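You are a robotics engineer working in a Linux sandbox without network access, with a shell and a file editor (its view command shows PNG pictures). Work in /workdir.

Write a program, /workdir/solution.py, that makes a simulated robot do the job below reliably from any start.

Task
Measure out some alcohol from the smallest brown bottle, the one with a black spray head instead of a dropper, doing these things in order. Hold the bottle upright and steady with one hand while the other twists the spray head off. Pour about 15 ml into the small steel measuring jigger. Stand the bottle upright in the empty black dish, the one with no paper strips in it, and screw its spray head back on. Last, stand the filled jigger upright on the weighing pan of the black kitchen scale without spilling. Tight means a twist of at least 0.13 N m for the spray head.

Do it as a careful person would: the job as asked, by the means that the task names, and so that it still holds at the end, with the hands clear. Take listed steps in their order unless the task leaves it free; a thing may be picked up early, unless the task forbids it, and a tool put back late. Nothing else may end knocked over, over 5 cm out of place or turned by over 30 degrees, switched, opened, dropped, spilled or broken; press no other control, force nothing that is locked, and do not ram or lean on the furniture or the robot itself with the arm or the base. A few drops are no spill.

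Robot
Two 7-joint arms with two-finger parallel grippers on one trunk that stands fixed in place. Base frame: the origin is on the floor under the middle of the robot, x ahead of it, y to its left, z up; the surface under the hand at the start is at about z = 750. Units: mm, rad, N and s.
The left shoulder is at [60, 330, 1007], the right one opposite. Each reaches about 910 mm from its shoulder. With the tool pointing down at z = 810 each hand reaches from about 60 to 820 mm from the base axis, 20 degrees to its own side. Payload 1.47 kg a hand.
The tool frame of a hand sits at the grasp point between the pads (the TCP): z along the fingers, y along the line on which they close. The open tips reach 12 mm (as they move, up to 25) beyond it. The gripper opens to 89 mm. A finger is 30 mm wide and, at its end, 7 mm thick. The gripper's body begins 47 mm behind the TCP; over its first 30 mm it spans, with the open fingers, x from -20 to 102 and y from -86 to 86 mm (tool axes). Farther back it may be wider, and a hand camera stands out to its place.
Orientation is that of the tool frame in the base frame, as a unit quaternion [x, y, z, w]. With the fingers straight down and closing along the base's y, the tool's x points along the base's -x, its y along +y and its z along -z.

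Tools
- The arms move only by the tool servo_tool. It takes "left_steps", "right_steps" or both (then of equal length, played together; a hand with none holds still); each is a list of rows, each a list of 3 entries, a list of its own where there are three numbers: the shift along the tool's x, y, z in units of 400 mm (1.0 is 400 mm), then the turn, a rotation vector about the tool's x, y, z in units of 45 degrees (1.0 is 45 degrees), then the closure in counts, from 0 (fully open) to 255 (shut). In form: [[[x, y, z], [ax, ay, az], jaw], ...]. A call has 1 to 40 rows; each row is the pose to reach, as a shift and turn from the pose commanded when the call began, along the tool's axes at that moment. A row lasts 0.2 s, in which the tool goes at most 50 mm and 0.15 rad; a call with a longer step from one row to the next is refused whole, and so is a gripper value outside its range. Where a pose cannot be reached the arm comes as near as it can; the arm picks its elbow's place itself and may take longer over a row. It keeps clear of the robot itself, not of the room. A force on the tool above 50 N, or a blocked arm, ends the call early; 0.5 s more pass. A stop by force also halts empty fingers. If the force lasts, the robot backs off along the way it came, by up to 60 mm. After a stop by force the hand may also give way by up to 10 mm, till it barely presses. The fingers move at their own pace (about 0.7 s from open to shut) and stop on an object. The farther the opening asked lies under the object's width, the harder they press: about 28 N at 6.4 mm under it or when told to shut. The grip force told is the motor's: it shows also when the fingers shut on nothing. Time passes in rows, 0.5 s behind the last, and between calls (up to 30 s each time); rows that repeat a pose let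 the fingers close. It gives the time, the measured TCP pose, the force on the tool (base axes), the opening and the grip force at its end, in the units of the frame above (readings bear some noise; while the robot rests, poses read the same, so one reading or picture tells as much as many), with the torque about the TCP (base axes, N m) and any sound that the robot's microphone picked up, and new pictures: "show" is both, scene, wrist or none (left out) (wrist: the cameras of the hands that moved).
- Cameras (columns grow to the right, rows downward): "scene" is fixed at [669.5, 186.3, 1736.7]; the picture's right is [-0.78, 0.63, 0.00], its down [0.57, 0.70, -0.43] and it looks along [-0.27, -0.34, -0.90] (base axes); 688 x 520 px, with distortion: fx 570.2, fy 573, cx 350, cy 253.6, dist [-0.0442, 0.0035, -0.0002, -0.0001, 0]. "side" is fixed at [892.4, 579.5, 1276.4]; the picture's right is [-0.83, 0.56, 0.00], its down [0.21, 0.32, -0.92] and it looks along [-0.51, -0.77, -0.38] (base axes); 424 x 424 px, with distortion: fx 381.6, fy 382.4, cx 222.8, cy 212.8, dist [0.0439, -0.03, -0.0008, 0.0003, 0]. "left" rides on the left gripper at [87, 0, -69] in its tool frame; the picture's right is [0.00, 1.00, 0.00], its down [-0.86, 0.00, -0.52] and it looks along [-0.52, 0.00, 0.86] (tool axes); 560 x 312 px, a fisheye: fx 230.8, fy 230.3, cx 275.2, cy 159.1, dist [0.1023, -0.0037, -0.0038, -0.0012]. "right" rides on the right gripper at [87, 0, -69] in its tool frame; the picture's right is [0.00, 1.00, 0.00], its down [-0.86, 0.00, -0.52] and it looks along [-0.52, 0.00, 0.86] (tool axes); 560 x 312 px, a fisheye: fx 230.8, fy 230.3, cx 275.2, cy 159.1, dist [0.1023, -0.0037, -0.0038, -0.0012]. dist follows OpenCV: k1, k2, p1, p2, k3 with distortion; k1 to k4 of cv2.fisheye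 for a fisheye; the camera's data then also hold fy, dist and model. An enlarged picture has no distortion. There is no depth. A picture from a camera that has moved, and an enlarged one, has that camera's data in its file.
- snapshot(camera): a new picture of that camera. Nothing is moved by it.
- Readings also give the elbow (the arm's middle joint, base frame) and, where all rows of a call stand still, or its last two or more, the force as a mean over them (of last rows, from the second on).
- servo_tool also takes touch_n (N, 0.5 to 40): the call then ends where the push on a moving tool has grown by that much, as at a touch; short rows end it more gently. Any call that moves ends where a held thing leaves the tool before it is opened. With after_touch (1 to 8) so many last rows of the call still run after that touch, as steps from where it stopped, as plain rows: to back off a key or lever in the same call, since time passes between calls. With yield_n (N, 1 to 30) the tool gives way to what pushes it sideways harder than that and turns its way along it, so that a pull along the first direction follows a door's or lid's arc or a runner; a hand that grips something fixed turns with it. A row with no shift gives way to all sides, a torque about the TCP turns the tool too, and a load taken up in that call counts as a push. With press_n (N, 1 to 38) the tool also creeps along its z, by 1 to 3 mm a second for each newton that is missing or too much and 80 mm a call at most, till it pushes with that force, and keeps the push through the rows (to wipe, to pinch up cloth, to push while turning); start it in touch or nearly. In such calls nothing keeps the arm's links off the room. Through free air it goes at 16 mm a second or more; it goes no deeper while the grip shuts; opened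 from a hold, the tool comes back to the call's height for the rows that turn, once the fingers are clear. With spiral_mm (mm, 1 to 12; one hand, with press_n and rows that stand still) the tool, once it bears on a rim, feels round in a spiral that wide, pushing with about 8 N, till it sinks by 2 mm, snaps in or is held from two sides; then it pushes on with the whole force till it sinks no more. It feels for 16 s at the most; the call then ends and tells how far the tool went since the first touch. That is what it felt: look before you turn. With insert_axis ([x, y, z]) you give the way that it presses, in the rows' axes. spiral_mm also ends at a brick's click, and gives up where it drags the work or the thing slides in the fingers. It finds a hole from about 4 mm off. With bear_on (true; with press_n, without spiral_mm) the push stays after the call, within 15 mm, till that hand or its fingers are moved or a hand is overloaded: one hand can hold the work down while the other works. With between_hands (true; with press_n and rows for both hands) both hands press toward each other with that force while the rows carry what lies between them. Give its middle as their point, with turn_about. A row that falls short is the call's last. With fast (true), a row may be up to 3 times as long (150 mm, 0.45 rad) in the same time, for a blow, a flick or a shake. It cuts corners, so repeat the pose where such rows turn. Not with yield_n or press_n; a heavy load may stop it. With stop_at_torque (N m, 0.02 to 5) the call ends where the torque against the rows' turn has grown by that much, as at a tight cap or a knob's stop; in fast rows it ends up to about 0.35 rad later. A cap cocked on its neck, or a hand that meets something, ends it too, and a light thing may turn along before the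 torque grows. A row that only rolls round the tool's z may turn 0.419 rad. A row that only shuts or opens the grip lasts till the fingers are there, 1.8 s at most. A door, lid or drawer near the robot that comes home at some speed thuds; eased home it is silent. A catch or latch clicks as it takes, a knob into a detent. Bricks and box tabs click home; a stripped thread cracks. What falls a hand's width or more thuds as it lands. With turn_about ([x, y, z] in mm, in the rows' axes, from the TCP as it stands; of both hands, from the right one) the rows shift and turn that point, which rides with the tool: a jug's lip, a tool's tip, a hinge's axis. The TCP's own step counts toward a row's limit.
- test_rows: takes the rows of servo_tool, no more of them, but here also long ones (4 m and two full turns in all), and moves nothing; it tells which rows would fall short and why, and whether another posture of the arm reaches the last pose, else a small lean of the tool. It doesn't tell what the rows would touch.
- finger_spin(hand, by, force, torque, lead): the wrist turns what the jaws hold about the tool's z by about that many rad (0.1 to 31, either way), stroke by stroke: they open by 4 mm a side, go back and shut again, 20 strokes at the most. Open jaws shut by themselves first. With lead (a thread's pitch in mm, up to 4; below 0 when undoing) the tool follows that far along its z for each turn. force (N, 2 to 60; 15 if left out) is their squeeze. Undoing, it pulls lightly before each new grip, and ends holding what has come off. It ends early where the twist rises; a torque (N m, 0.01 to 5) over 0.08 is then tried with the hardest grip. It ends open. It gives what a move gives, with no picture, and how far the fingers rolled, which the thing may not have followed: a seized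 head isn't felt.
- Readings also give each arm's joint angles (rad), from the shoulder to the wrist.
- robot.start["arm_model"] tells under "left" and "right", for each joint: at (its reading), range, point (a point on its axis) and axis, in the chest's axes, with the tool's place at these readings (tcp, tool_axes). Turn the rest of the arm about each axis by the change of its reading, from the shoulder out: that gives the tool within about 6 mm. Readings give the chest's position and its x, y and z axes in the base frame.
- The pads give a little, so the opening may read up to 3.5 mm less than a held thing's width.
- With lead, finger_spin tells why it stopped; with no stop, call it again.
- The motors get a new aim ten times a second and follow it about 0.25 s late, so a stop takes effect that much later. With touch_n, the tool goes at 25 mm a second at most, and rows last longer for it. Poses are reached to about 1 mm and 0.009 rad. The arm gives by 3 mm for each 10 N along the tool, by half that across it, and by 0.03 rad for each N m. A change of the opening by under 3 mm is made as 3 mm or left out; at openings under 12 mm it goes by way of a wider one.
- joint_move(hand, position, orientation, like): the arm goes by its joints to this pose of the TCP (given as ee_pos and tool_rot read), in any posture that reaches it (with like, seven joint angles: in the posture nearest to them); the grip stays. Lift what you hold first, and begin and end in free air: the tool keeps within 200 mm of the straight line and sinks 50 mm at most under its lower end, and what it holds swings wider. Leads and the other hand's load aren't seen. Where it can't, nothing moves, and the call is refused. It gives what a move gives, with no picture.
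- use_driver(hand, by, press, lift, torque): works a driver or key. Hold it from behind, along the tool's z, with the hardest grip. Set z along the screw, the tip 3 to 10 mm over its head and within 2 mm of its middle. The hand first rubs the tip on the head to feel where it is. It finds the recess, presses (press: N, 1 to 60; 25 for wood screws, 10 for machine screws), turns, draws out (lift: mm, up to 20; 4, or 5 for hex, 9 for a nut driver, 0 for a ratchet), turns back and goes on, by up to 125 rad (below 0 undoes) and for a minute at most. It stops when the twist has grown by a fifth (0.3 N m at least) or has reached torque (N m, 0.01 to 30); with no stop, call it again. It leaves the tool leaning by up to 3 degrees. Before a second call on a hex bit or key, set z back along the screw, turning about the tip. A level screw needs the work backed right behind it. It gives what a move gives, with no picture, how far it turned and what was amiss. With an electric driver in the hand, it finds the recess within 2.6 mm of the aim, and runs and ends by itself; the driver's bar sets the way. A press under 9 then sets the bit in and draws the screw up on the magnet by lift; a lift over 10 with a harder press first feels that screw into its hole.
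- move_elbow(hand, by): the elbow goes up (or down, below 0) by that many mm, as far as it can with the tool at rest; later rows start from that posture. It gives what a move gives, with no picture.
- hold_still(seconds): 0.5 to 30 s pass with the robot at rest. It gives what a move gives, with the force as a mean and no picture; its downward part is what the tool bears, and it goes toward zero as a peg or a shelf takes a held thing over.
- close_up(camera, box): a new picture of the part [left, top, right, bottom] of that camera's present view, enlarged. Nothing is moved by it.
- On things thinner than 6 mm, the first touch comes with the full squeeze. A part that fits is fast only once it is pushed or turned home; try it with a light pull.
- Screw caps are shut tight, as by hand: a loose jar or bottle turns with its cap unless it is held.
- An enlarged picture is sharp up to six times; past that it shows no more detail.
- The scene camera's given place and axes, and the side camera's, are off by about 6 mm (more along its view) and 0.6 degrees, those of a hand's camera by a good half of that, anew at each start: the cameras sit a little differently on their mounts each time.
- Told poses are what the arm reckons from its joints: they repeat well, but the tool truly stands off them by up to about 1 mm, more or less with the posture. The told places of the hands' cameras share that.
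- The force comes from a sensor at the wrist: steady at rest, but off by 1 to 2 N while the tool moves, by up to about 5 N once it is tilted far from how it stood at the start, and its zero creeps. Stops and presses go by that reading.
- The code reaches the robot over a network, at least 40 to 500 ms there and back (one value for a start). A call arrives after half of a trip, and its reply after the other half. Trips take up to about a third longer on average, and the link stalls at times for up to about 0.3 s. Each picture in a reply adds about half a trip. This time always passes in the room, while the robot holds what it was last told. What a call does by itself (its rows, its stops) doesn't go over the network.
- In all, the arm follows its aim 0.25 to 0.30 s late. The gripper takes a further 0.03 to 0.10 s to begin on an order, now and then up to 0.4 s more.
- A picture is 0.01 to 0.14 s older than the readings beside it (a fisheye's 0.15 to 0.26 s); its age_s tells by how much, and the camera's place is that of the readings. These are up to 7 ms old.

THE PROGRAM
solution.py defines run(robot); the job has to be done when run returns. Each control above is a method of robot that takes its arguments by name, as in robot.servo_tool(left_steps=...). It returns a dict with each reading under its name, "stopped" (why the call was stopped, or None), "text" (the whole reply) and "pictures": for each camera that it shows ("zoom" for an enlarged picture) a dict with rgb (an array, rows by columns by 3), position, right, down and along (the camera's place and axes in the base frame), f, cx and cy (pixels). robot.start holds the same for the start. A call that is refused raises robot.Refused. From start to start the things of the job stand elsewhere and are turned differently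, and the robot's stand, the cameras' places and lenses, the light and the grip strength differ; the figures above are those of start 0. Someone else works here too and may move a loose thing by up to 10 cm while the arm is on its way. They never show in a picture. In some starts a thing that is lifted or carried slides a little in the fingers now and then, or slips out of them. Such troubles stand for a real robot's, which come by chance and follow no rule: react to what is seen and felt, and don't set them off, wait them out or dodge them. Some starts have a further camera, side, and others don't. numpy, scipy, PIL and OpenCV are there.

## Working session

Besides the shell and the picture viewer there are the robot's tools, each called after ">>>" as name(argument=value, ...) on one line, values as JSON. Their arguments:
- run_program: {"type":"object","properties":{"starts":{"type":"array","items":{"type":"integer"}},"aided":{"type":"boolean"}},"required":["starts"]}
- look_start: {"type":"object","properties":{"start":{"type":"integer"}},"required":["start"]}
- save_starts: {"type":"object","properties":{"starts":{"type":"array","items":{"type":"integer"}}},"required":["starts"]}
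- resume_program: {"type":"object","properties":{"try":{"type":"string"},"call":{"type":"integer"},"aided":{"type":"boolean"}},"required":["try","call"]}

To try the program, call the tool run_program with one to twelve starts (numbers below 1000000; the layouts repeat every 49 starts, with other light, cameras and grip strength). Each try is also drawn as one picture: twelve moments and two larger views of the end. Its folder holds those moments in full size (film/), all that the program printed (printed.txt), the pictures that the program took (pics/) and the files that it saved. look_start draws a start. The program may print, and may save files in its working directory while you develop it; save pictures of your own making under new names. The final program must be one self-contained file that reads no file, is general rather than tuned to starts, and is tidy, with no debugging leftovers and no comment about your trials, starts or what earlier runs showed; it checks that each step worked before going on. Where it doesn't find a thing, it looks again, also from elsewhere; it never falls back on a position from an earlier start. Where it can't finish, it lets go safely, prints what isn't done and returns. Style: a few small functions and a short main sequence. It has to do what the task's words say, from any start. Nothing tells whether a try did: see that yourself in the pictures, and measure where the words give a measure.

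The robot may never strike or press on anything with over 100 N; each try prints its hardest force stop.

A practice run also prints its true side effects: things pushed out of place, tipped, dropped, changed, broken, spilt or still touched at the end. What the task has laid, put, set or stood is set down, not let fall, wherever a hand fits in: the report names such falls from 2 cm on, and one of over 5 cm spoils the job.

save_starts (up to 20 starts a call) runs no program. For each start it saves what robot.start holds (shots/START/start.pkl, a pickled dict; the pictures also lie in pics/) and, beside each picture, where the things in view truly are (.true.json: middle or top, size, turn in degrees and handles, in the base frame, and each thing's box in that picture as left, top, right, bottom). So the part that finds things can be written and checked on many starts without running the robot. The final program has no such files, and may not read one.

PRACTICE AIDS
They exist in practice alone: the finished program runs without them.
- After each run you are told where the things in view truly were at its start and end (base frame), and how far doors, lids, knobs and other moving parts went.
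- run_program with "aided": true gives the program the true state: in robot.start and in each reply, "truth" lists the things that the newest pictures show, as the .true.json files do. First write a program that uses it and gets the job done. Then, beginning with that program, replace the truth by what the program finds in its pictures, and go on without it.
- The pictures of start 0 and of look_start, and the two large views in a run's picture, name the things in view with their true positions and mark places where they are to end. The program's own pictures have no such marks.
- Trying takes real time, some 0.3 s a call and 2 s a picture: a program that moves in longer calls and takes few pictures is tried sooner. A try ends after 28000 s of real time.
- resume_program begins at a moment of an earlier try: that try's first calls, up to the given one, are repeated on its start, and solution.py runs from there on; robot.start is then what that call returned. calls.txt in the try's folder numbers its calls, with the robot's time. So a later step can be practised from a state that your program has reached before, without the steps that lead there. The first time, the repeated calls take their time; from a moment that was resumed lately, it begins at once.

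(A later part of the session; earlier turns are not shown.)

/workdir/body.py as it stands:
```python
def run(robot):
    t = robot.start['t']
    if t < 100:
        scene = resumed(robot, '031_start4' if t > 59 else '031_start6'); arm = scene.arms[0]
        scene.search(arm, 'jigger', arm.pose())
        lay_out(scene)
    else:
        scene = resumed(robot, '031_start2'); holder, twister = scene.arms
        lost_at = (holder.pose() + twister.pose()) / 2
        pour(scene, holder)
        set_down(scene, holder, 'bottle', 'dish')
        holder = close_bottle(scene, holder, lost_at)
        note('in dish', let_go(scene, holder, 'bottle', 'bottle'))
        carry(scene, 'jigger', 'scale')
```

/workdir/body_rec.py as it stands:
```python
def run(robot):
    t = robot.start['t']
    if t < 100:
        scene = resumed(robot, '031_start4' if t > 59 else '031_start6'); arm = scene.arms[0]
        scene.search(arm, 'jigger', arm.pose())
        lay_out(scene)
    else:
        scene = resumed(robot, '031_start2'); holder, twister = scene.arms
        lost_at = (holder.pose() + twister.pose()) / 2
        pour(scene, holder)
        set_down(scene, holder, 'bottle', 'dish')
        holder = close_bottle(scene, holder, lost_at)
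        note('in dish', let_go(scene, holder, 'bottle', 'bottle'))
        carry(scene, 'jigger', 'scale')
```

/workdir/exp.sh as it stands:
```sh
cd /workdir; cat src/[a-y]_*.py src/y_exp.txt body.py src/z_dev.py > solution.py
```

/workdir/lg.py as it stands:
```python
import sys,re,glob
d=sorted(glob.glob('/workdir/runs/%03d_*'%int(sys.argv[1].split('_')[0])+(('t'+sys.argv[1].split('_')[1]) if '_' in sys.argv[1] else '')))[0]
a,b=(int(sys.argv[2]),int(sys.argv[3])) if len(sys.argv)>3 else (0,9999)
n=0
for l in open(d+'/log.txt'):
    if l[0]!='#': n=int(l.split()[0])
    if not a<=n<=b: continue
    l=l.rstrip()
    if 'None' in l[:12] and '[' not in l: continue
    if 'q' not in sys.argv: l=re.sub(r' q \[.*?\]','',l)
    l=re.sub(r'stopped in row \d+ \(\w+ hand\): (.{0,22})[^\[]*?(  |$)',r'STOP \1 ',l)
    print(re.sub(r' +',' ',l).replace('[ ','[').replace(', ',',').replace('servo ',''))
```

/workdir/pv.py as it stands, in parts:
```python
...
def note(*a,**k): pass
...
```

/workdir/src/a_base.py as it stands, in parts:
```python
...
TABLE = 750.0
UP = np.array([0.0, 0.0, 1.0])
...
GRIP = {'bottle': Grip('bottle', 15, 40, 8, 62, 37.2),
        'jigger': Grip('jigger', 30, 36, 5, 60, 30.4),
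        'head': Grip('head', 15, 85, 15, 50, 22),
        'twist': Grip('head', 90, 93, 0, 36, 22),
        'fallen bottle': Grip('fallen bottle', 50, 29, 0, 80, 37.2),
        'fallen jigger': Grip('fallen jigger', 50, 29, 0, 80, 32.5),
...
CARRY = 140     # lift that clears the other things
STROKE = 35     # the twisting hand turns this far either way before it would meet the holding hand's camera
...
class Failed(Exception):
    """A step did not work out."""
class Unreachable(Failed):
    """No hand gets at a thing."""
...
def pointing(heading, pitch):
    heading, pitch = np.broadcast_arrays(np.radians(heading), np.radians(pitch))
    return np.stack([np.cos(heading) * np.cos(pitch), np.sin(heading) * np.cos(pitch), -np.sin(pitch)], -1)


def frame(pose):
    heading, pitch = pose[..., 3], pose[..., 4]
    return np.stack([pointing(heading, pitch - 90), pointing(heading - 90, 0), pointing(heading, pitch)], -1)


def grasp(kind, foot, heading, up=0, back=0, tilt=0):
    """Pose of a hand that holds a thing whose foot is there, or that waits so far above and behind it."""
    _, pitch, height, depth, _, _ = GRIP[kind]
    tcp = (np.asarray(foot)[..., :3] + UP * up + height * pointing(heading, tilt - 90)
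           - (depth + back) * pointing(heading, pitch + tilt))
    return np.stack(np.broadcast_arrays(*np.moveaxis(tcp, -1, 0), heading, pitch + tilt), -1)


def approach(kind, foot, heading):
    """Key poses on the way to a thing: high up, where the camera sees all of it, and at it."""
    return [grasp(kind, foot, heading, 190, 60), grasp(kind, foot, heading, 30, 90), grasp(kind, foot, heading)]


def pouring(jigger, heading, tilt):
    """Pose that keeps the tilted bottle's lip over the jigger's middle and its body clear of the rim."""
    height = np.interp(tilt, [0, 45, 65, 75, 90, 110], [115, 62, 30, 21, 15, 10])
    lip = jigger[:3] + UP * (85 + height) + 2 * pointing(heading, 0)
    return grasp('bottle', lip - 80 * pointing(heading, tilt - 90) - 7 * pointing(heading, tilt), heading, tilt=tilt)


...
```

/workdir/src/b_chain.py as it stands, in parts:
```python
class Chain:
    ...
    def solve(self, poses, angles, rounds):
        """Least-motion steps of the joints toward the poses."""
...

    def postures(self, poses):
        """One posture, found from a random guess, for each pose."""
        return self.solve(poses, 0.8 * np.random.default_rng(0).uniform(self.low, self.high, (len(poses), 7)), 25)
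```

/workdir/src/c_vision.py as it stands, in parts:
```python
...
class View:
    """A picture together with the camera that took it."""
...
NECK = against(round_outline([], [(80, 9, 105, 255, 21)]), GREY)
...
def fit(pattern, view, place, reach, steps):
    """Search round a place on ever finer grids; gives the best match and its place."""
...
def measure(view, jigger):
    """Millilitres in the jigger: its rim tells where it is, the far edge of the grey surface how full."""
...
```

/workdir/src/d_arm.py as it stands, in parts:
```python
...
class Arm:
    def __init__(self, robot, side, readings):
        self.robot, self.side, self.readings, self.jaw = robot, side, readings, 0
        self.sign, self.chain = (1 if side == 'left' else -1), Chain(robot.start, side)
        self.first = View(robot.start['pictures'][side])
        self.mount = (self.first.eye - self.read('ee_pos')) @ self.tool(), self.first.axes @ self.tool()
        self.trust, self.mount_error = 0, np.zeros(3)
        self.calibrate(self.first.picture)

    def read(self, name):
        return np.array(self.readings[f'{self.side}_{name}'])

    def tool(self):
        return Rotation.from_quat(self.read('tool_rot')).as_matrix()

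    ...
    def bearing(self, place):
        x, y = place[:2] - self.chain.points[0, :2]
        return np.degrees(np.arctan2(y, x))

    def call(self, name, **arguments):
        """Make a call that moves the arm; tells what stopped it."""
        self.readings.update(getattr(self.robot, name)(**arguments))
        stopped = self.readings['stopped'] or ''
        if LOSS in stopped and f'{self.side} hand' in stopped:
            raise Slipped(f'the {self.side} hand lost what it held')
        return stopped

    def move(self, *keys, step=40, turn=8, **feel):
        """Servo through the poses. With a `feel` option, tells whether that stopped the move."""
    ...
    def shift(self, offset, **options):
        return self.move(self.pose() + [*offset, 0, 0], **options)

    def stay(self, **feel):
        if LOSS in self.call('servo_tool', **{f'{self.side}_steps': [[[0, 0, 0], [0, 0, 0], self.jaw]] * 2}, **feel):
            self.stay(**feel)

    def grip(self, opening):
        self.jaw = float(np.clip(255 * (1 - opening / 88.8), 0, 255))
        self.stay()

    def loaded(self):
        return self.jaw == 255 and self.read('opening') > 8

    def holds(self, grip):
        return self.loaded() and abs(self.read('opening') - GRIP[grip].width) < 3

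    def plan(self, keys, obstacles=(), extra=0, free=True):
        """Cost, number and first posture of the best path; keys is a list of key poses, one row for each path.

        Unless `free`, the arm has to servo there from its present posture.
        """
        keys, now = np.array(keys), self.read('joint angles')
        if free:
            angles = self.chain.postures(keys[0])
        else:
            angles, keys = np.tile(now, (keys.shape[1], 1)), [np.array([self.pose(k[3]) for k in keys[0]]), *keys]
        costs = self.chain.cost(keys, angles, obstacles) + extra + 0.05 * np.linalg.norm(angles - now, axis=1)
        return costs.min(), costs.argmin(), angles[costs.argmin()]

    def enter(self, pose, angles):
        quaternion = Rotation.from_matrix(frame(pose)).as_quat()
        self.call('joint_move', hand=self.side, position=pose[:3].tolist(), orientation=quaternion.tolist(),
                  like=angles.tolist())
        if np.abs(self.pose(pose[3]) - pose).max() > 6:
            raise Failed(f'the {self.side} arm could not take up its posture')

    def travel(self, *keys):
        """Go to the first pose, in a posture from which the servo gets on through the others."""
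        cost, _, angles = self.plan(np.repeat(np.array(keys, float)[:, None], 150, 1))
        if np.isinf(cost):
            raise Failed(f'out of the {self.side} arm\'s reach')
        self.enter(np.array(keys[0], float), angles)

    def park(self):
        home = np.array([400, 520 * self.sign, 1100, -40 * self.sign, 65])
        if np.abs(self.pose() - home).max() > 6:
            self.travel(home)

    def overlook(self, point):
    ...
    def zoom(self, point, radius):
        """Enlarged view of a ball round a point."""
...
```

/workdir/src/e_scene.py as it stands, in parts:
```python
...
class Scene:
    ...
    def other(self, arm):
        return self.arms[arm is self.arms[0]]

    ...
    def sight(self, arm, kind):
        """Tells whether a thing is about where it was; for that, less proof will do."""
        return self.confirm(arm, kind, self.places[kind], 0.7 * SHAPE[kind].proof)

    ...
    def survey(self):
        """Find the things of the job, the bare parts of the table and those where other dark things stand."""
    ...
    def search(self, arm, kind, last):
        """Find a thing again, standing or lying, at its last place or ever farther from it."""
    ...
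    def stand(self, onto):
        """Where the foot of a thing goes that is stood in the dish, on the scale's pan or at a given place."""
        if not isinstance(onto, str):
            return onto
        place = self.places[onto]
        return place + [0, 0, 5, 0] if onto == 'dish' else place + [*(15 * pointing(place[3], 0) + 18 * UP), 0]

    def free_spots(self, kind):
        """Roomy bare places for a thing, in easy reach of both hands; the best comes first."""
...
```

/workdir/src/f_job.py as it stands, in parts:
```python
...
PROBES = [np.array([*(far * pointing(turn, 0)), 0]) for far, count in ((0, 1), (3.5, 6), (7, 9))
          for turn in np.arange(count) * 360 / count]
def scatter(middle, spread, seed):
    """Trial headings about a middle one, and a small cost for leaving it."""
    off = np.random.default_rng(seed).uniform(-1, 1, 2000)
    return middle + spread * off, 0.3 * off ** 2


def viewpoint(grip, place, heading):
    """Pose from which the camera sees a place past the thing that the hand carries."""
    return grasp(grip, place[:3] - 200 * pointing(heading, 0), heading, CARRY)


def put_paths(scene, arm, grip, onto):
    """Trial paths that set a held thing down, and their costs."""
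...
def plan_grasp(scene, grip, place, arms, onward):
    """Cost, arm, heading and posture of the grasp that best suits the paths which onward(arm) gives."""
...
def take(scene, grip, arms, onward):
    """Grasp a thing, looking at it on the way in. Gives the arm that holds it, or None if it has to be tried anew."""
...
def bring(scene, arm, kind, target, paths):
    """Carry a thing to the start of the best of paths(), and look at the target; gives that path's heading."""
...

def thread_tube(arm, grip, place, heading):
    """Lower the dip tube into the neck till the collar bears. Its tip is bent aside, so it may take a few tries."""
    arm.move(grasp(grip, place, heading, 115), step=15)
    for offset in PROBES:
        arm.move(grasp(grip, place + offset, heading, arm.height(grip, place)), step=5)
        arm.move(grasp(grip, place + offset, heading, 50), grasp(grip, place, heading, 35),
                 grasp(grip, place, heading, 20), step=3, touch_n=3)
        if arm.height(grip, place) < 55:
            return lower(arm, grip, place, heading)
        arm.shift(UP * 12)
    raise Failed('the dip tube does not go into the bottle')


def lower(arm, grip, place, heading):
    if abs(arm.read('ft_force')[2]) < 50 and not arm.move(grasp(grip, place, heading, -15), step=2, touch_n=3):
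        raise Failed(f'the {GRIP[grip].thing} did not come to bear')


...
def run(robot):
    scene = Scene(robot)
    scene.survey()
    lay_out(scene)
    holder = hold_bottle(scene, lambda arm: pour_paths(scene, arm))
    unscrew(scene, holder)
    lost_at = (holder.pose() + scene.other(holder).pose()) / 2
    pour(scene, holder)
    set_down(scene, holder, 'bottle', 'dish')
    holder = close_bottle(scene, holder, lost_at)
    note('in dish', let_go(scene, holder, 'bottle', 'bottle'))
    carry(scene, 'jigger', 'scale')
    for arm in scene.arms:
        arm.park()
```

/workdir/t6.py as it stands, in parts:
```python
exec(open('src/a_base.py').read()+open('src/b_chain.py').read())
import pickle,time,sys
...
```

```bash
cd /workdir && python - <<'E'
s=open('src/f_job.py').read()
a=s.index("def thread_tube")
s=s[:a]+'''def lower(arm, grip, place, heading, *keys):
    """Lower the held thing till it bears; gives how far above its due place that is. It may have slid in the hand."""
    if not arm.move(*keys, grasp(grip, place, heading, -15), step=2, touch_n=3):
        raise Failed(f'the {GRIP[grip].thing} did not come to bear')
    return arm.pose()[2] - grasp(grip, place, heading)[2]


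def thread_tube(arm, grip, place, heading):
    """Lower the dip tube into the neck, till the collar bears. Its tip is bent aside, so it may take a few tries."""
    up = 100
    for offset in PROBES:
        arm.move(grasp(grip, place + offset, heading, up + 12), step=15)
        up = lower(arm, grip, place, heading, grasp(grip, place + offset, heading, 50), grasp(grip, place, heading, 30))
        if up < 45:
            return up
        arm.shift(UP * 12)
    raise Failed('the dip tube does not go into the bottle')


def set_down(scene, arm, grip, onto):
    """Bring the held thing to where it is to go and stand it there."""
    kind = GRIP[grip].thing
    heading = bring(scene, arm, kind, onto, lambda: put_paths(scene, arm, grip, onto))
    place = scene.stand(onto)
    arm.move(grasp(grip, place, heading, CARRY), step=25)
    if grip == 'head':
        thread_tube(arm, grip, place, heading)
    else:
        arm.move(grasp(grip, place, heading, 45), step=15)
        if lower(arm, grip, place, heading) > 6:
            lower(arm, grip, place, heading)
        scene.places[kind] = place
    return place


def let_go(scene, arm, grip, place):
    """Open the hand and draw back; tells whether the thing is then seen where it was put."""
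    high, near, _ = approach(grip, place, arm.pose()[3])
    arm.grip(GRIP[grip].opening)
    arm.move(near, step=20)
    arm.grip(90)
    seen = grip == 'head' or scene.sight(arm, grip)
    arm.move(high)
    return seen


def draw_back(arm):
    """Open the hand and get it clear of what may be next to it."""
    pose = arm.pose()
    arm.grip(90)
    arm.move(pose + [*(30 * UP - 70 * pointing(*pose[3:])), 0, 0], [*pose[:2], TABLE + 260, *pose[3:]], step=20)


def carry(scene, kind, onto):
    """Take a thing and stand it elsewhere. One that has fallen is raised on the way, or first fetched nearer."""
    def take_for(grip, held, target):
        return take(scene, grip, scene.arms, lambda arm: put_paths(scene, arm, held, target)), held, target

    for _ in range(8):
        try:
            arm, held, target = take_for(kind if kind in scene.places else 'raise ' + kind, kind, onto)
        except Unreachable:
            if kind in scene.places:
                raise
            arm, held, target = take_for('fallen ' + kind, 'fallen ' + kind, scene.free_spots('fallen ' + kind)[0])
        if not arm:
            continue
        for form in (kind, 'fallen ' + kind):
            scene.places.pop(form, None)
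        try:
            arm.shift(UP * CARRY, step=8)
            place = set_down(scene, arm, held, target)
        except Slipped:
            draw_back(arm)
            scene.search(arm, held, arm.pose())
            continue
        if not let_go(scene, arm, held, place):
            scene.search(arm, held, place)
        elif held == kind:
            return
    raise Failed(f'could not carry the {kind}')


# ---------------------------------------------------------------- the steps of the job

def twist_path(place, heading):
    return [grasp('twist', place, heading + turn, up) for turn, up in ((0, 150), (STROKE, 0), (-STROKE, 0), (0, 150))]


def holders(scene, *places):
    """The hands that may hold the bottle at these places, because the other hand reaches its head."""
    return [scene.other(arm) for arm in scene.arms
            if all(np.isfinite(arm.plan(twist_path(place, scatter(arm.bearing(place), 180, 4)[0][:200]))[0])
                   for place in places)]


def pour_paths(scene, arm):
    """Trial paths that pour into the jigger and go on to the dish, and their costs."""
    jigger = scene.places['jigger']
    heading, cost = scatter(arm.bearing(jigger), 60, 5)
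    keys, more = put_paths(scene, arm, 'bottle', 'dish')
    tilts = [pouring(jigger, heading, tilt) for tilt in (0, 45, 75, 105, 75, 45, 0)]
    return [viewpoint('bottle', jigger, heading), *tilts, *keys], cost + more


def lay_out(scene):
    """Bring the jigger and the shut bottle to where both hands can work on them."""
    def carry_bottle():
        spots = scene.free_spots('bottle')
        costs = [plan_grasp(scene, 'bottle', spot, holders(scene, spot, scene.stand('dish')),
                            lambda arm: pour_paths(scene, arm))[0] + 0.15 * rank for rank, spot in enumerate(spots)]
        carry(scene, 'bottle', spots[np.argmin(costs)])

    try:
        carry(scene, 'jigger', scene.free_spots('jigger')[0])
    except Unreachable:  # the bottle may be in the way
        carry_bottle()
        carry(scene, 'jigger', scene.free_spots('jigger')[0])
    else:
        carry_bottle()


def hold_bottle(scene, arms):
    for _ in range(4):
        if 'bottle' not in scene.places:
            raise Failed('the bottle has fallen over')
        holder = take(scene, 'bottle', arms, lambda arm: pour_paths(scene, arm))
        if holder:
            return holder
    raise Failed('could not take hold of the bottle')


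def grip_anew(arm, grip, opening, *keys):
    """Open the hand, move it through the poses and shut it; tells whether it holds the thing as it should."""
    arm.grip(opening)
    arm.move(*keys, step=15)
    arm.grip(0)
    return arm.holds(grip)


def grip_head(twister, place, heading, up):
    """Grip the spray head from above where it sits on the bottle; tells whether it is there."""
    twister.grip(40)
    twister.move(grasp('twist', place, heading, 40), step=15)
    twister.move(grasp('twist', place, heading, up), step=4, touch_n=8)
    twister.grip(0)
    return twister.holds('twist')


def next_stroke(twister, pose):
    if not grip_anew(twister, 'twist', 32, pose):
        raise Failed('lost the grip on the spray head')


def unscrew(scene, holder):
    """Twist the spray head till it gives to a light pull, lift it out and wait with it at the side."""
    twister, heading, place = scene.other(holder), holder.pose()[3], scene.places['bottle']
    twister.travel(*twist_path(place, heading))
    if not grip_head(twister, place, heading - STROKE, 0):
        raise Failed('missed the spray head')
    for stroke in range(1, 13):
        try:
            twister.move(grasp('twist', place, heading + STROKE, 0.7 * stroke))
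            if stroke > 4:
                before = twister.pose()[2]
                twister.shift(UP * 12, step=1.5, touch_n=3)
                if twister.pose()[2] > before + 4:
                    twister.move(grasp('twist', place, heading, 30), grasp('twist', place, heading, 150), step=10)
                    break
            next_stroke(twister, grasp('twist', place, heading - STROKE, 0.7 * stroke))
        except Slipped:
            if not grip_head(twister, place, heading - STROKE, 4):
                draw_back(twister)
                break
    else:
        raise Failed('the spray head does not come off')
    twister.park()


def has_slid(holder):
    """Tells whether the open bottle's neck is seen lower in the hand than it should be."""
    due, tcp = grasp('bottle', np.zeros(3), 0), holder.read('ee_pos')
    turn = frame(due) @ holder.tool().T
    view = holder.zoom(tcp + (70 * UP - due[:3]) @ turn, 35)
    view.eye, view.axes = due[:3] + turn @ (view.eye - tcp), view.axes @ turn.T
    score, foot = fit(NECK, view, -18 * UP, [0, 2, 22], [1, 0.3])
    note('slid', score, foot, pictures=[view])
    return score > 0.5 and foot[2] < -6


def lift_bottle(scene, holder):
    """Bring the open bottle over the jigger, rightly held; gives the heading to pour along."""
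    for _ in range(4):
        spot = scene.places.pop('bottle')
        try:
            holder.shift(UP * CARRY, step=8)
            heading = bring(scene, holder, 'bottle', 'jigger', lambda: pour_paths(scene, holder))
            jigger = scene.places['jigger']
            upright = pouring(jigger - [*(35 * pointing(heading, 0)), 0], heading, 0) + [0, 0, 15, 0, 0]
            holder.move(upright, pouring(jigger - [*(35 * pointing(heading, 0) - 25 * UP), 0], heading, 45), step=25, turn=5)
            if not has_slid(holder) and scene.sight(holder, 'jigger'):
                return heading
            holder.move(upright, turn=5)
            let_go(scene, holder, 'bottle', set_down(scene, holder, 'bottle', spot))
        except Slipped:
            draw_back(holder)
            scene.search(holder, 'bottle', holder.pose())
        hold_bottle(scene, [holder])
    raise Failed('the bottle does not stay in the hand')


def pour(scene, holder):
    """Tilt the bottle little by little over the jigger, till the level in it is right."""
    heading = lift_bottle(scene, holder)
    jigger = scene.places['jigger']
    for tilt in np.arange(59, 112, 1.5):
        holder.move(pouring(jigger, heading, tilt), step=15, turn=2)
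        volume = measure(holder.zoom(jigger[:3] + UP * 75, 36), jigger)
        note('pour', tilt, volume)
        if volume > 14:
            break
    holder.move(*(pouring(jigger, heading, back) for back in (tilt - 8, 60, 45, 0)))


def find_neck(holder, place):
    view = holder.zoom(place[:3] + UP * 80, 25)
    score, seen = fit(NECK, view, place, [10, 10, 0, 0], [1, 0.3])
    note('neck', 'bottle', score, seen, place, pictures=[view])
    return seen if score > 0.4 else place


def seat_collar(twister, place, heading):
    """Feel round the neck's rim; tells whether the collar sank onto the thread."""
    for offset in PROBES[1:7:2]:
        rim = twister.pose()[2]
        twister.stay(press_n=5, spiral_mm=3)
        if twister.pose()[2] < max(rim - 5, grasp('twist', place, heading, 5)[2]):
            return True
        twister.shift(UP * 8)
        twister.move(grasp('twist', place + offset, heading, 22), step=5)
        lower(twister, 'twist', place + offset, heading)
    return False


def tighten(twister, place, heading):
    """Screw the seated head on; tells whether it got tight."""
    place, turned = np.r_[twister.pose()[:2], place[2:]], 0
    start, end = (grasp('twist', place, heading + turn, 1.5) for turn in (STROKE, -STROKE))
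    for _ in range(12):
        tight = twister.move(twister.pose(heading) + [0, 0, -0.5, -2 * STROKE, 0], turn=4, stop_at_torque=0.3)
        turned += heading + STROKE - twister.pose(heading)[3]
        note('turned', turned, tight)
        if tight and turned > 200:
            return True
        next_stroke(twister, end if tight else start)
        if tight:  # too soon, so it is cocked and has to be backed off
            twister.move(start)
    return False


def fetch_head(scene, holder, place, lost_at):
    """Leave the bottle for a while, pick up the fallen spray head and put it on the neck."""
    poses = approach('bottle', place, holder.pose()[3])
    let_go(scene, holder, 'bottle', place)
    holder.park()
    scene.search(scene.other(holder), 'head', lost_at)
    carry(scene, 'head', place)
    scene.other(holder).park()
    holder.travel(*poses)
    holder.move(poses[1])


def close_bottle(scene, holder, place, lost_at):
    """Screw the spray head back on the bottle that stands at this place."""
    twister, heading = scene.other(holder), holder.pose()[3]
    for _ in range(4):
        if not grip_anew(holder, 'bottle', 54, grasp('bottle', place, heading)):
            raise Failed('lost hold of the bottle')
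        twister.travel(*twist_path(place, heading))
        held = tight = False
        with suppress(Slipped):
            if twister.loaded():
                place = lost_at = find_neck(holder, place)
                held = thread_tube(twister, 'twist', place, heading + STROKE) < 15 and twister.holds('twist')
        held = held or grip_head(twister, place, heading + STROKE, 3)
        with suppress(Slipped):
            tight = held and seat_collar(twister, place, heading + STROKE) and tighten(twister, place, heading)
        twister.grip(45)
        twister.move(grasp('twist', place, twister.pose()[3], 150))
        twister.grip(90)
        twister.park()
        if tight:
            return
        if not held:
            fetch_head(scene, holder, place, lost_at)
    raise Failed('the spray head does not get tight')


def run(robot):
    scene = Scene(robot)
    scene.survey()
    lay_out(scene)
    holder = hold_bottle(scene, holders(scene, scene.places['bottle'], scene.stand('dish')))
    unscrew(scene, holder)
    lost_at = (holder.pose() + scene.other(holder).pose()) / 2
    pour(scene, holder)
    place = set_down(scene, holder, 'bottle', 'dish')
    close_bottle(scene, holder, place, lost_at)
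    note('in dish', let_go(scene, holder, 'bottle', place))
    carry(scene, 'jigger', 'scale')
    for arm in scene.arms:
        arm.park()


'''
open('src/f_job.py','w').write(s)
s=open('body_rec.py').read()
s=s.replace("""        set_down(scene, holder, 'bottle', 'dish')
        holder = close_bottle(scene, holder, lost_at)
        note('in dish', let_go(scene, holder, 'bottle', 'bottle'))""","""        place = set_down(scene, holder, 'bottle', 'dish')
        close_bottle(scene, holder, place, lost_at)
        note('in dish', let_go(scene, holder, 'bottle', place))""")
open('body.py','w').write(s)
E
sh exp.sh
```

```text
(no output)
```

>>> resume_program(try="031_start2", call=85, aided=true)

```text
start 2: the program crashed; ended at 196 s after 4 calls; force stops 0; side effects: none; picture: runs/037_start2/film.png
truly, at the start (base frame, mm): spray bottle middle [725.0, -144.0, 790.0], turned -50.0 degrees; jigger middle [723.0, 97.0, 793.0], turned -90.0 degrees; empty dish middle [260.0, -138.0, 765.0], turned -125.0 degrees; kitchen scale pan top [388.0, 130.0, 768.0], turned -90.0 degrees; kitchen scale middle [370.0, 130.0, 759.0], turned -90.0 degrees; kitchen scale tare button middle [284.0, 75.0, 769.0], slid to -0.0 (shut 0.0, open 2.0); record card middle [598.0, 114.0, 751.0], turned -88.0 degrees; paper straw middle [611.0, 279.0, 756.0], turned 177.0 degrees
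truly, at the end (base frame, mm): spray bottle middle [433.0, -167.0, 790.0], turned -102.0 degrees; jigger middle [509.0, -59.0, 793.0], turned -127.0 degrees; empty dish middle [260.0, -138.0, 765.0], turned -125.0 degrees; kitchen scale pan top [388.0, 130.0, 768.0], turned -90.0 degrees; spray head middle [407.0, -516.0, 761.0], turned -46.0 degrees; spray button middle [370.0, -553.0, 761.0], slid to -0.0 (shut 0.0, open 4.0); kitchen scale tare button middle [284.0, 75.0, 769.0], slid to -0.0 (shut 0.0, open 2.0); kitchen scale middle [370.0, 130.0, 759.0], turned -90.0 degrees; scent strip middle [733.0, -299.0, 783.0], turned -120.0 degrees; paper straw middle [695.0, 16.0, 754.0], turned -92.0 degrees; record card middle [598.0, 114.0, 751.0], turned -88.0 degrees; candle jar middle [689.0, -401.0, 798.0], turned -20.0 degrees; metal sheet middle [629.0, -488.0, 751.0], turned -93.0 degrees; scent strip middle [762.0, -303.0, 779.0], turned -100.0 degrees; dish with the black cherry strip middle [768.0, -261.0, 765.0], turned -90.0 degrees; scent strip middle [775.0, -305.0, 780.0], turned -97.0 degrees
truly, parts that move: kitchen scale tare button slides from 0 (shut) to 2 (open) mm: -0 at the start, -0 to -0 on the way, -0 at the end; spray button slides from 0 (shut) to 4 (open) mm: -0 at the start, -0 to -0 on the way, -0 at the end
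Traceback (most recent call last):
  File "solution.py", line 875, in lift_bottle
    holder.shift(UP * CARRY, step=8)
    ~~~~~~~~~~~~^^^^^^^^^^^^^^^^^^^^
  File "solution.py", line 386, in shift
    return self.move(self.pose() + [*offset, 0, 0], **options)
           ~~~~~~~~~^^^^^^^^^^^^^^^^^^^^^^^^^^^^^^^^^^^^^^^^^^
  File "solution.py", line 377, in move
    stopped = self.call('servo_tool', **{f'{self.side}_steps': rows}, **feel)
  File "solution.py", line 366, in call
    raise Slipped(f'the {self.side} hand lost what it held')
<run_path>.Slipped: the left hand lost what it held

During handling of the above exception, another exception occurred:

Traceback (most recent call last):
  File "solution.py", line 1087, in run
    job(Spy(robot))
    ~~~^^^^^^^^^^^^
  File "solution.py", line 1019, in run
    pour(scene, holder)
    ~~~~^^^^^^^^^^^^^^^
  File "solution.py", line 893, in pour
    heading = lift_bottle(scene, holder)
  File "solution.py", line 886, in lift_bottle
    scene.search(holder, 'bottle', holder.pose())
    ~~~~~~~~~~~~^^^^^^^^^^^^^^^^^^^^^^^^^^^^^^^^^
  File "solution.py", line 544, in search
    views = [view for aside in (-70, 70) if (view := arm.overlook(middle + [0, aside]))]
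                                                     ~~~~~~~~~~~~^^^^^^^^^^^^^^^^^^^^^
  File "solution.py", line 445, in overlook
    self.enter(pose, angles)
    ~~~~~~~~~~^^^^^^^^^^^^^^
  File "solution.py", line 417, in enter
    self.call('joint_move', hand=self.side, position=pose[:3].tolist(), orientation=quaternion.tolist(),
    ~~~~~~~~~^^^^^^^^^^^^^^^^^^^^^^^^^^^^^^^^^^^^^^^^^^^^^^^^^^^^^^^^^^^^^^^^^^^^^^^^^^^^^^^^^^^^^^^^^^^
  File "solution.py", line 363, in call
    self.readings.update(getattr(self.robot, name)(**arguments))
                         ~~~~~~~~~~~~~~~~~~~~~~~~~^^^^^^^^^^^^^
  File "solution.py", line 1066, in call
    r = getattr(self.robot, name)(**k)
Refused: it found no way there; nothing moved
```

```bash
cd /workdir && python lg.py 37_2 q | cut -c1-250; tail -3 runs/031_start2/calls.txt | cut -c1-300; cat runs/037_start2/calls.txt | tail -6 | cut -c1-300
```

```text
1 191.3 l [432.8 -161.7 935.5 -72. 15. ] F [-1.3 -1. 0.6] Tz 0.27 w 12.4 q [1.3 0.3 -0.6 2.2 2.5 0.8 -2.6] STOP the held thing left th bottle[433,-167,750,0,-102]
2 193.0 l [432.6 -161.9 935.8 -72. 15. ] F [-1.2 -1. 0.8] Tz 0.27 w 88.4 q [1.3 0.3 -0.6 2.2 2.5 0.8 -2.6]
3 195.8 l [432.8 -161.6 1010. -72.1 15. ] F [-1.4 -0.9 0.7] Tz 0.28 w 88.4 q [1.3 0.1 -0.5 2.2 2.3 0.6 -2.5]
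83 182.4 s close_up
84 186.1 s joint_move
85 186.8 s servo_tool
83 182.4 s close_up
84 186.1 s joint_move
85 186.8 s servo_tool
86 191.3 s servo_tool
87 193.0 s servo_tool
88 195.8 s servo_tool
```

```bash
cd /workdir && python - <<'E'
s=open('src/b_chain.py').read()
a=s.index("    def postures")
s=s[:a]+'''    def postures(self, poses, now):
        """One posture for each pose, found from a random guess or from the present one."""
        guesses = 0.8 * np.random.default_rng(0).uniform(self.low, self.high, (len(poses), 7))
        guesses[::5] = now
        return self.solve(poses, guesses, 25)


'''
open('src/b_chain.py','w').write(s)
s=open('src/d_arm.py').read()
s=s.replace("self.chain.postures(keys[0])","self.chain.postures(keys[0], now)")
s=s.replace("""        self.readings.update(getattr(self.robot, name)(**arguments))
""","""        try:
            self.readings.update(getattr(self.robot, name)(**arguments))
        except self.robot.Refused as reason:
            raise Unreachable(f'the {self.side} arm cannot make a move: {reason}') from None
""")
a=s.index("    def enter"); b=s.index("    def travel")
s=s[:a]+'''    def swing(self, pose, **options):
        quaternion = Rotation.from_matrix(frame(pose)).as_quat()
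        self.call('joint_move', hand=self.side, position=pose[:3].tolist(), orientation=quaternion.tolist(), **options)
        if np.abs(self.pose(pose[3]) - pose).max() > 6:
            raise Unreachable(f'the {self.side} arm could not take up its posture')

    def enter(self, pose, angles):
        """Go to a pose in a given posture, if need be by way of the hand's home."""
        try:
            self.swing(pose, like=angles.tolist())
        except Unreachable:
            self.swing(self.home)
            self.swing(pose, like=angles.tolist())

'''+s[b:]
s=s.replace("""        home = np.array([400, 520 * self.sign, 1100, -40 * self.sign, 65])
        if np.abs(self.pose() - home).max() > 6:
            self.travel(home)
""","""        if np.abs(self.pose() - self.home).max() > 6:
            self.travel(self.home)
""")
s=s.replace("        self.first = View(","        self.home = np.array([400, 520 * self.sign, 1100, -40 * self.sign, 65])\n        self.first = View(")
open('src/d_arm.py','w').write(s)
E
sh exp.sh
```

```text
(no output)
```

>>> resume_program(try="031_start2", call=85, aided=true)

```text
start 2: the program ran to its end; ended at 385 s after 104 calls; force stops 0; side effects: none; picture: runs/038_start2/film.png
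truly, at the start (base frame, mm): spray bottle middle [725.0, -144.0, 790.0], turned -50.0 degrees; jigger middle [723.0, 97.0, 793.0], turned -90.0 degrees; empty dish middle [260.0, -138.0, 765.0], turned -125.0 degrees; kitchen scale pan top [388.0, 130.0, 768.0], turned -90.0 degrees; kitchen scale middle [370.0, 130.0, 759.0], turned -90.0 degrees; kitchen scale tare button middle [284.0, 75.0, 769.0], slid to -0.0 (shut 0.0, open 2.0); record card middle [598.0, 114.0, 751.0], turned -88.0 degrees; paper straw middle [611.0, 279.0, 756.0], turned 177.0 degrees
truly, at the end (base frame, mm): spray bottle middle [271.0, -129.0, 795.0], turned -150.0 degrees; jigger middle [509.0, -59.0, 793.0], turned -127.0 degrees; empty dish middle [260.0, -138.0, 765.0], turned -125.0 degrees; kitchen scale pan top [388.0, 130.0, 768.0], turned -90.0 degrees; kitchen scale tare button middle [284.0, 75.0, 769.0], slid to -0.0 (shut 0.0, open 2.0); kitchen scale middle [370.0, 130.0, 759.0], turned -90.0 degrees; ink pad middle [560.0, 675.0, 758.0], turned -90.0 degrees; used glove middle [591.0, 398.0, 764.0]; record card middle [598.0, 114.0, 751.0], turned -88.0 degrees; scent menu middle [620.0, 397.0, 751.0], turned -88.0 degrees; rubber stamp middle [495.0, 785.0, 789.0], turned -90.0 degrees
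truly, parts that move: kitchen scale tare button slides from 0 (shut) to 2 (open) mm: -0 at the start, -0 to -0 on the way, -0 at the end; spray button slides from 0 (shut) to 4 (open) mm: -0 at the start, -0 to -0 on the way, -0 at the end
FAILED cannot find the head again
```

```bash
cd /workdir && python lg.py 38_2 | grep -v 'level' | grep '#\|STOP' | grep -v '# pour [5-7]' | cut -c1-210
```

```text
# bring bottle 1.10 [467.6 143.3 932.1 -78.2 15. ] | true [434,-166,872,2,-102]
# fine jigger 0.76 [507.6 -57. 750. 0. ] | true [509,-59,750,0,-127] v1
# slid 0.84 [0. -0.3 -26. ] v2
# bring bottle 0.34 [432.3 -160.4 932.1 -68.3 15. ] | true [498,-15,864,2,-108]
10 212.9 l [432.5 -161. 813.5 -68. 15.1] F [-1. -1.1 0.7] Tz 0.27 w 37.2 STOP the force on the tool bottle[434,-166,750,2,-98]
11 214.1 l [432.4 -160.8 813.5 -68. 15.1] F [-1. -1.1 0.9] Tz 0.24 w 37.2 STOP the force on the tool bottle[434,-165,750,2,-98]
# fine bottle 0.53 [431.6 -164. 750. 0. ] | true [433,-165,750,0,-98] v3
# plan bottle [431.6 -164. 750. 0. ] ((1.40 left -72.20)) | true [433,-165,750,0,-98]
# fine bottle 0.59 [432.4 -163.2 750. 0. ] | true [433,-165,750,0,-98] v4
# fine bottle 0.53 [432.4 -165.2 750. 0. ] | true [433,-165,750,0,-98] v5
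# bring bottle 1.11 [464.9 146.3 932.1 -78.1 15. ] | true [432,-165,890,0,-98]
# fine jigger 0.77 [507.6 -57.4 750. 0. ] | true [509,-59,750,0,-127] v6
# slid 0.87 [0. -1.3 -1.4] v7
# fine jigger 0.68 [508. -58. 750. 0.] | true [509,-59,750,0,-127] v8
# pour 80.00 4.55
# pour 81.50 3.77
# pour 83.00 9.48
# pour 84.50 10.11
# pour 86.00 12.09
# pour 87.50 15.28
# bring bottle 0.96 [412.5 10.2 937.1 -134. 15. ] | true [507,-53,869,0,-95]
# fine dish 0.41 [267.6 -133.2 750. 0. ] | true [260,-138,750,0,-125] v29
75 294.2 l [273.1 -128.2 799.9 -134.1 15.1] F [-1.6 -0.5 1.4] Tz 0.17 w 36.0 STOP the force on the tool bottle[268,-133,754,6,-150]
# fine bottle 0.27 [262.4 -134.4 755. 0. ] | true [271,-129,755,0,-150] v30
# rough fallen head | true [407,-516,748,90,-46] v31
# rough fallen head | true [407,-516,748,90,-46] v32
# rough fallen head (0.64 [268.2 99.4 96. ]) (0.61 [476.2 119.4 84. ]) (0.57 [280.2 -96.6 -28. ]) | true [407,-516,748,90,-46] v33
# fine fallen head 0.36 [480.2 142.6 750. 263.2] | true [407,-516,748,90,-46] v34
# FAILED cannot find the head again
```

```bash
cd /workdir && wc -l src/*.py && cat build.sh exp.sh
```

```text
   88 src/a_base.py
   72 src/b_chain.py
  175 src/c_vision.py
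  149 src/d_arm.py
  121 src/e_scene.py
  400 src/f_job.py
   67 src/z_dev.py
 1072 total
cd /workdir; cat src/[a-z]_*.py > solution.py
cd /workdir; cat src/[a-y]_*.py src/y_exp.txt body.py src/z_dev.py > solution.py
```

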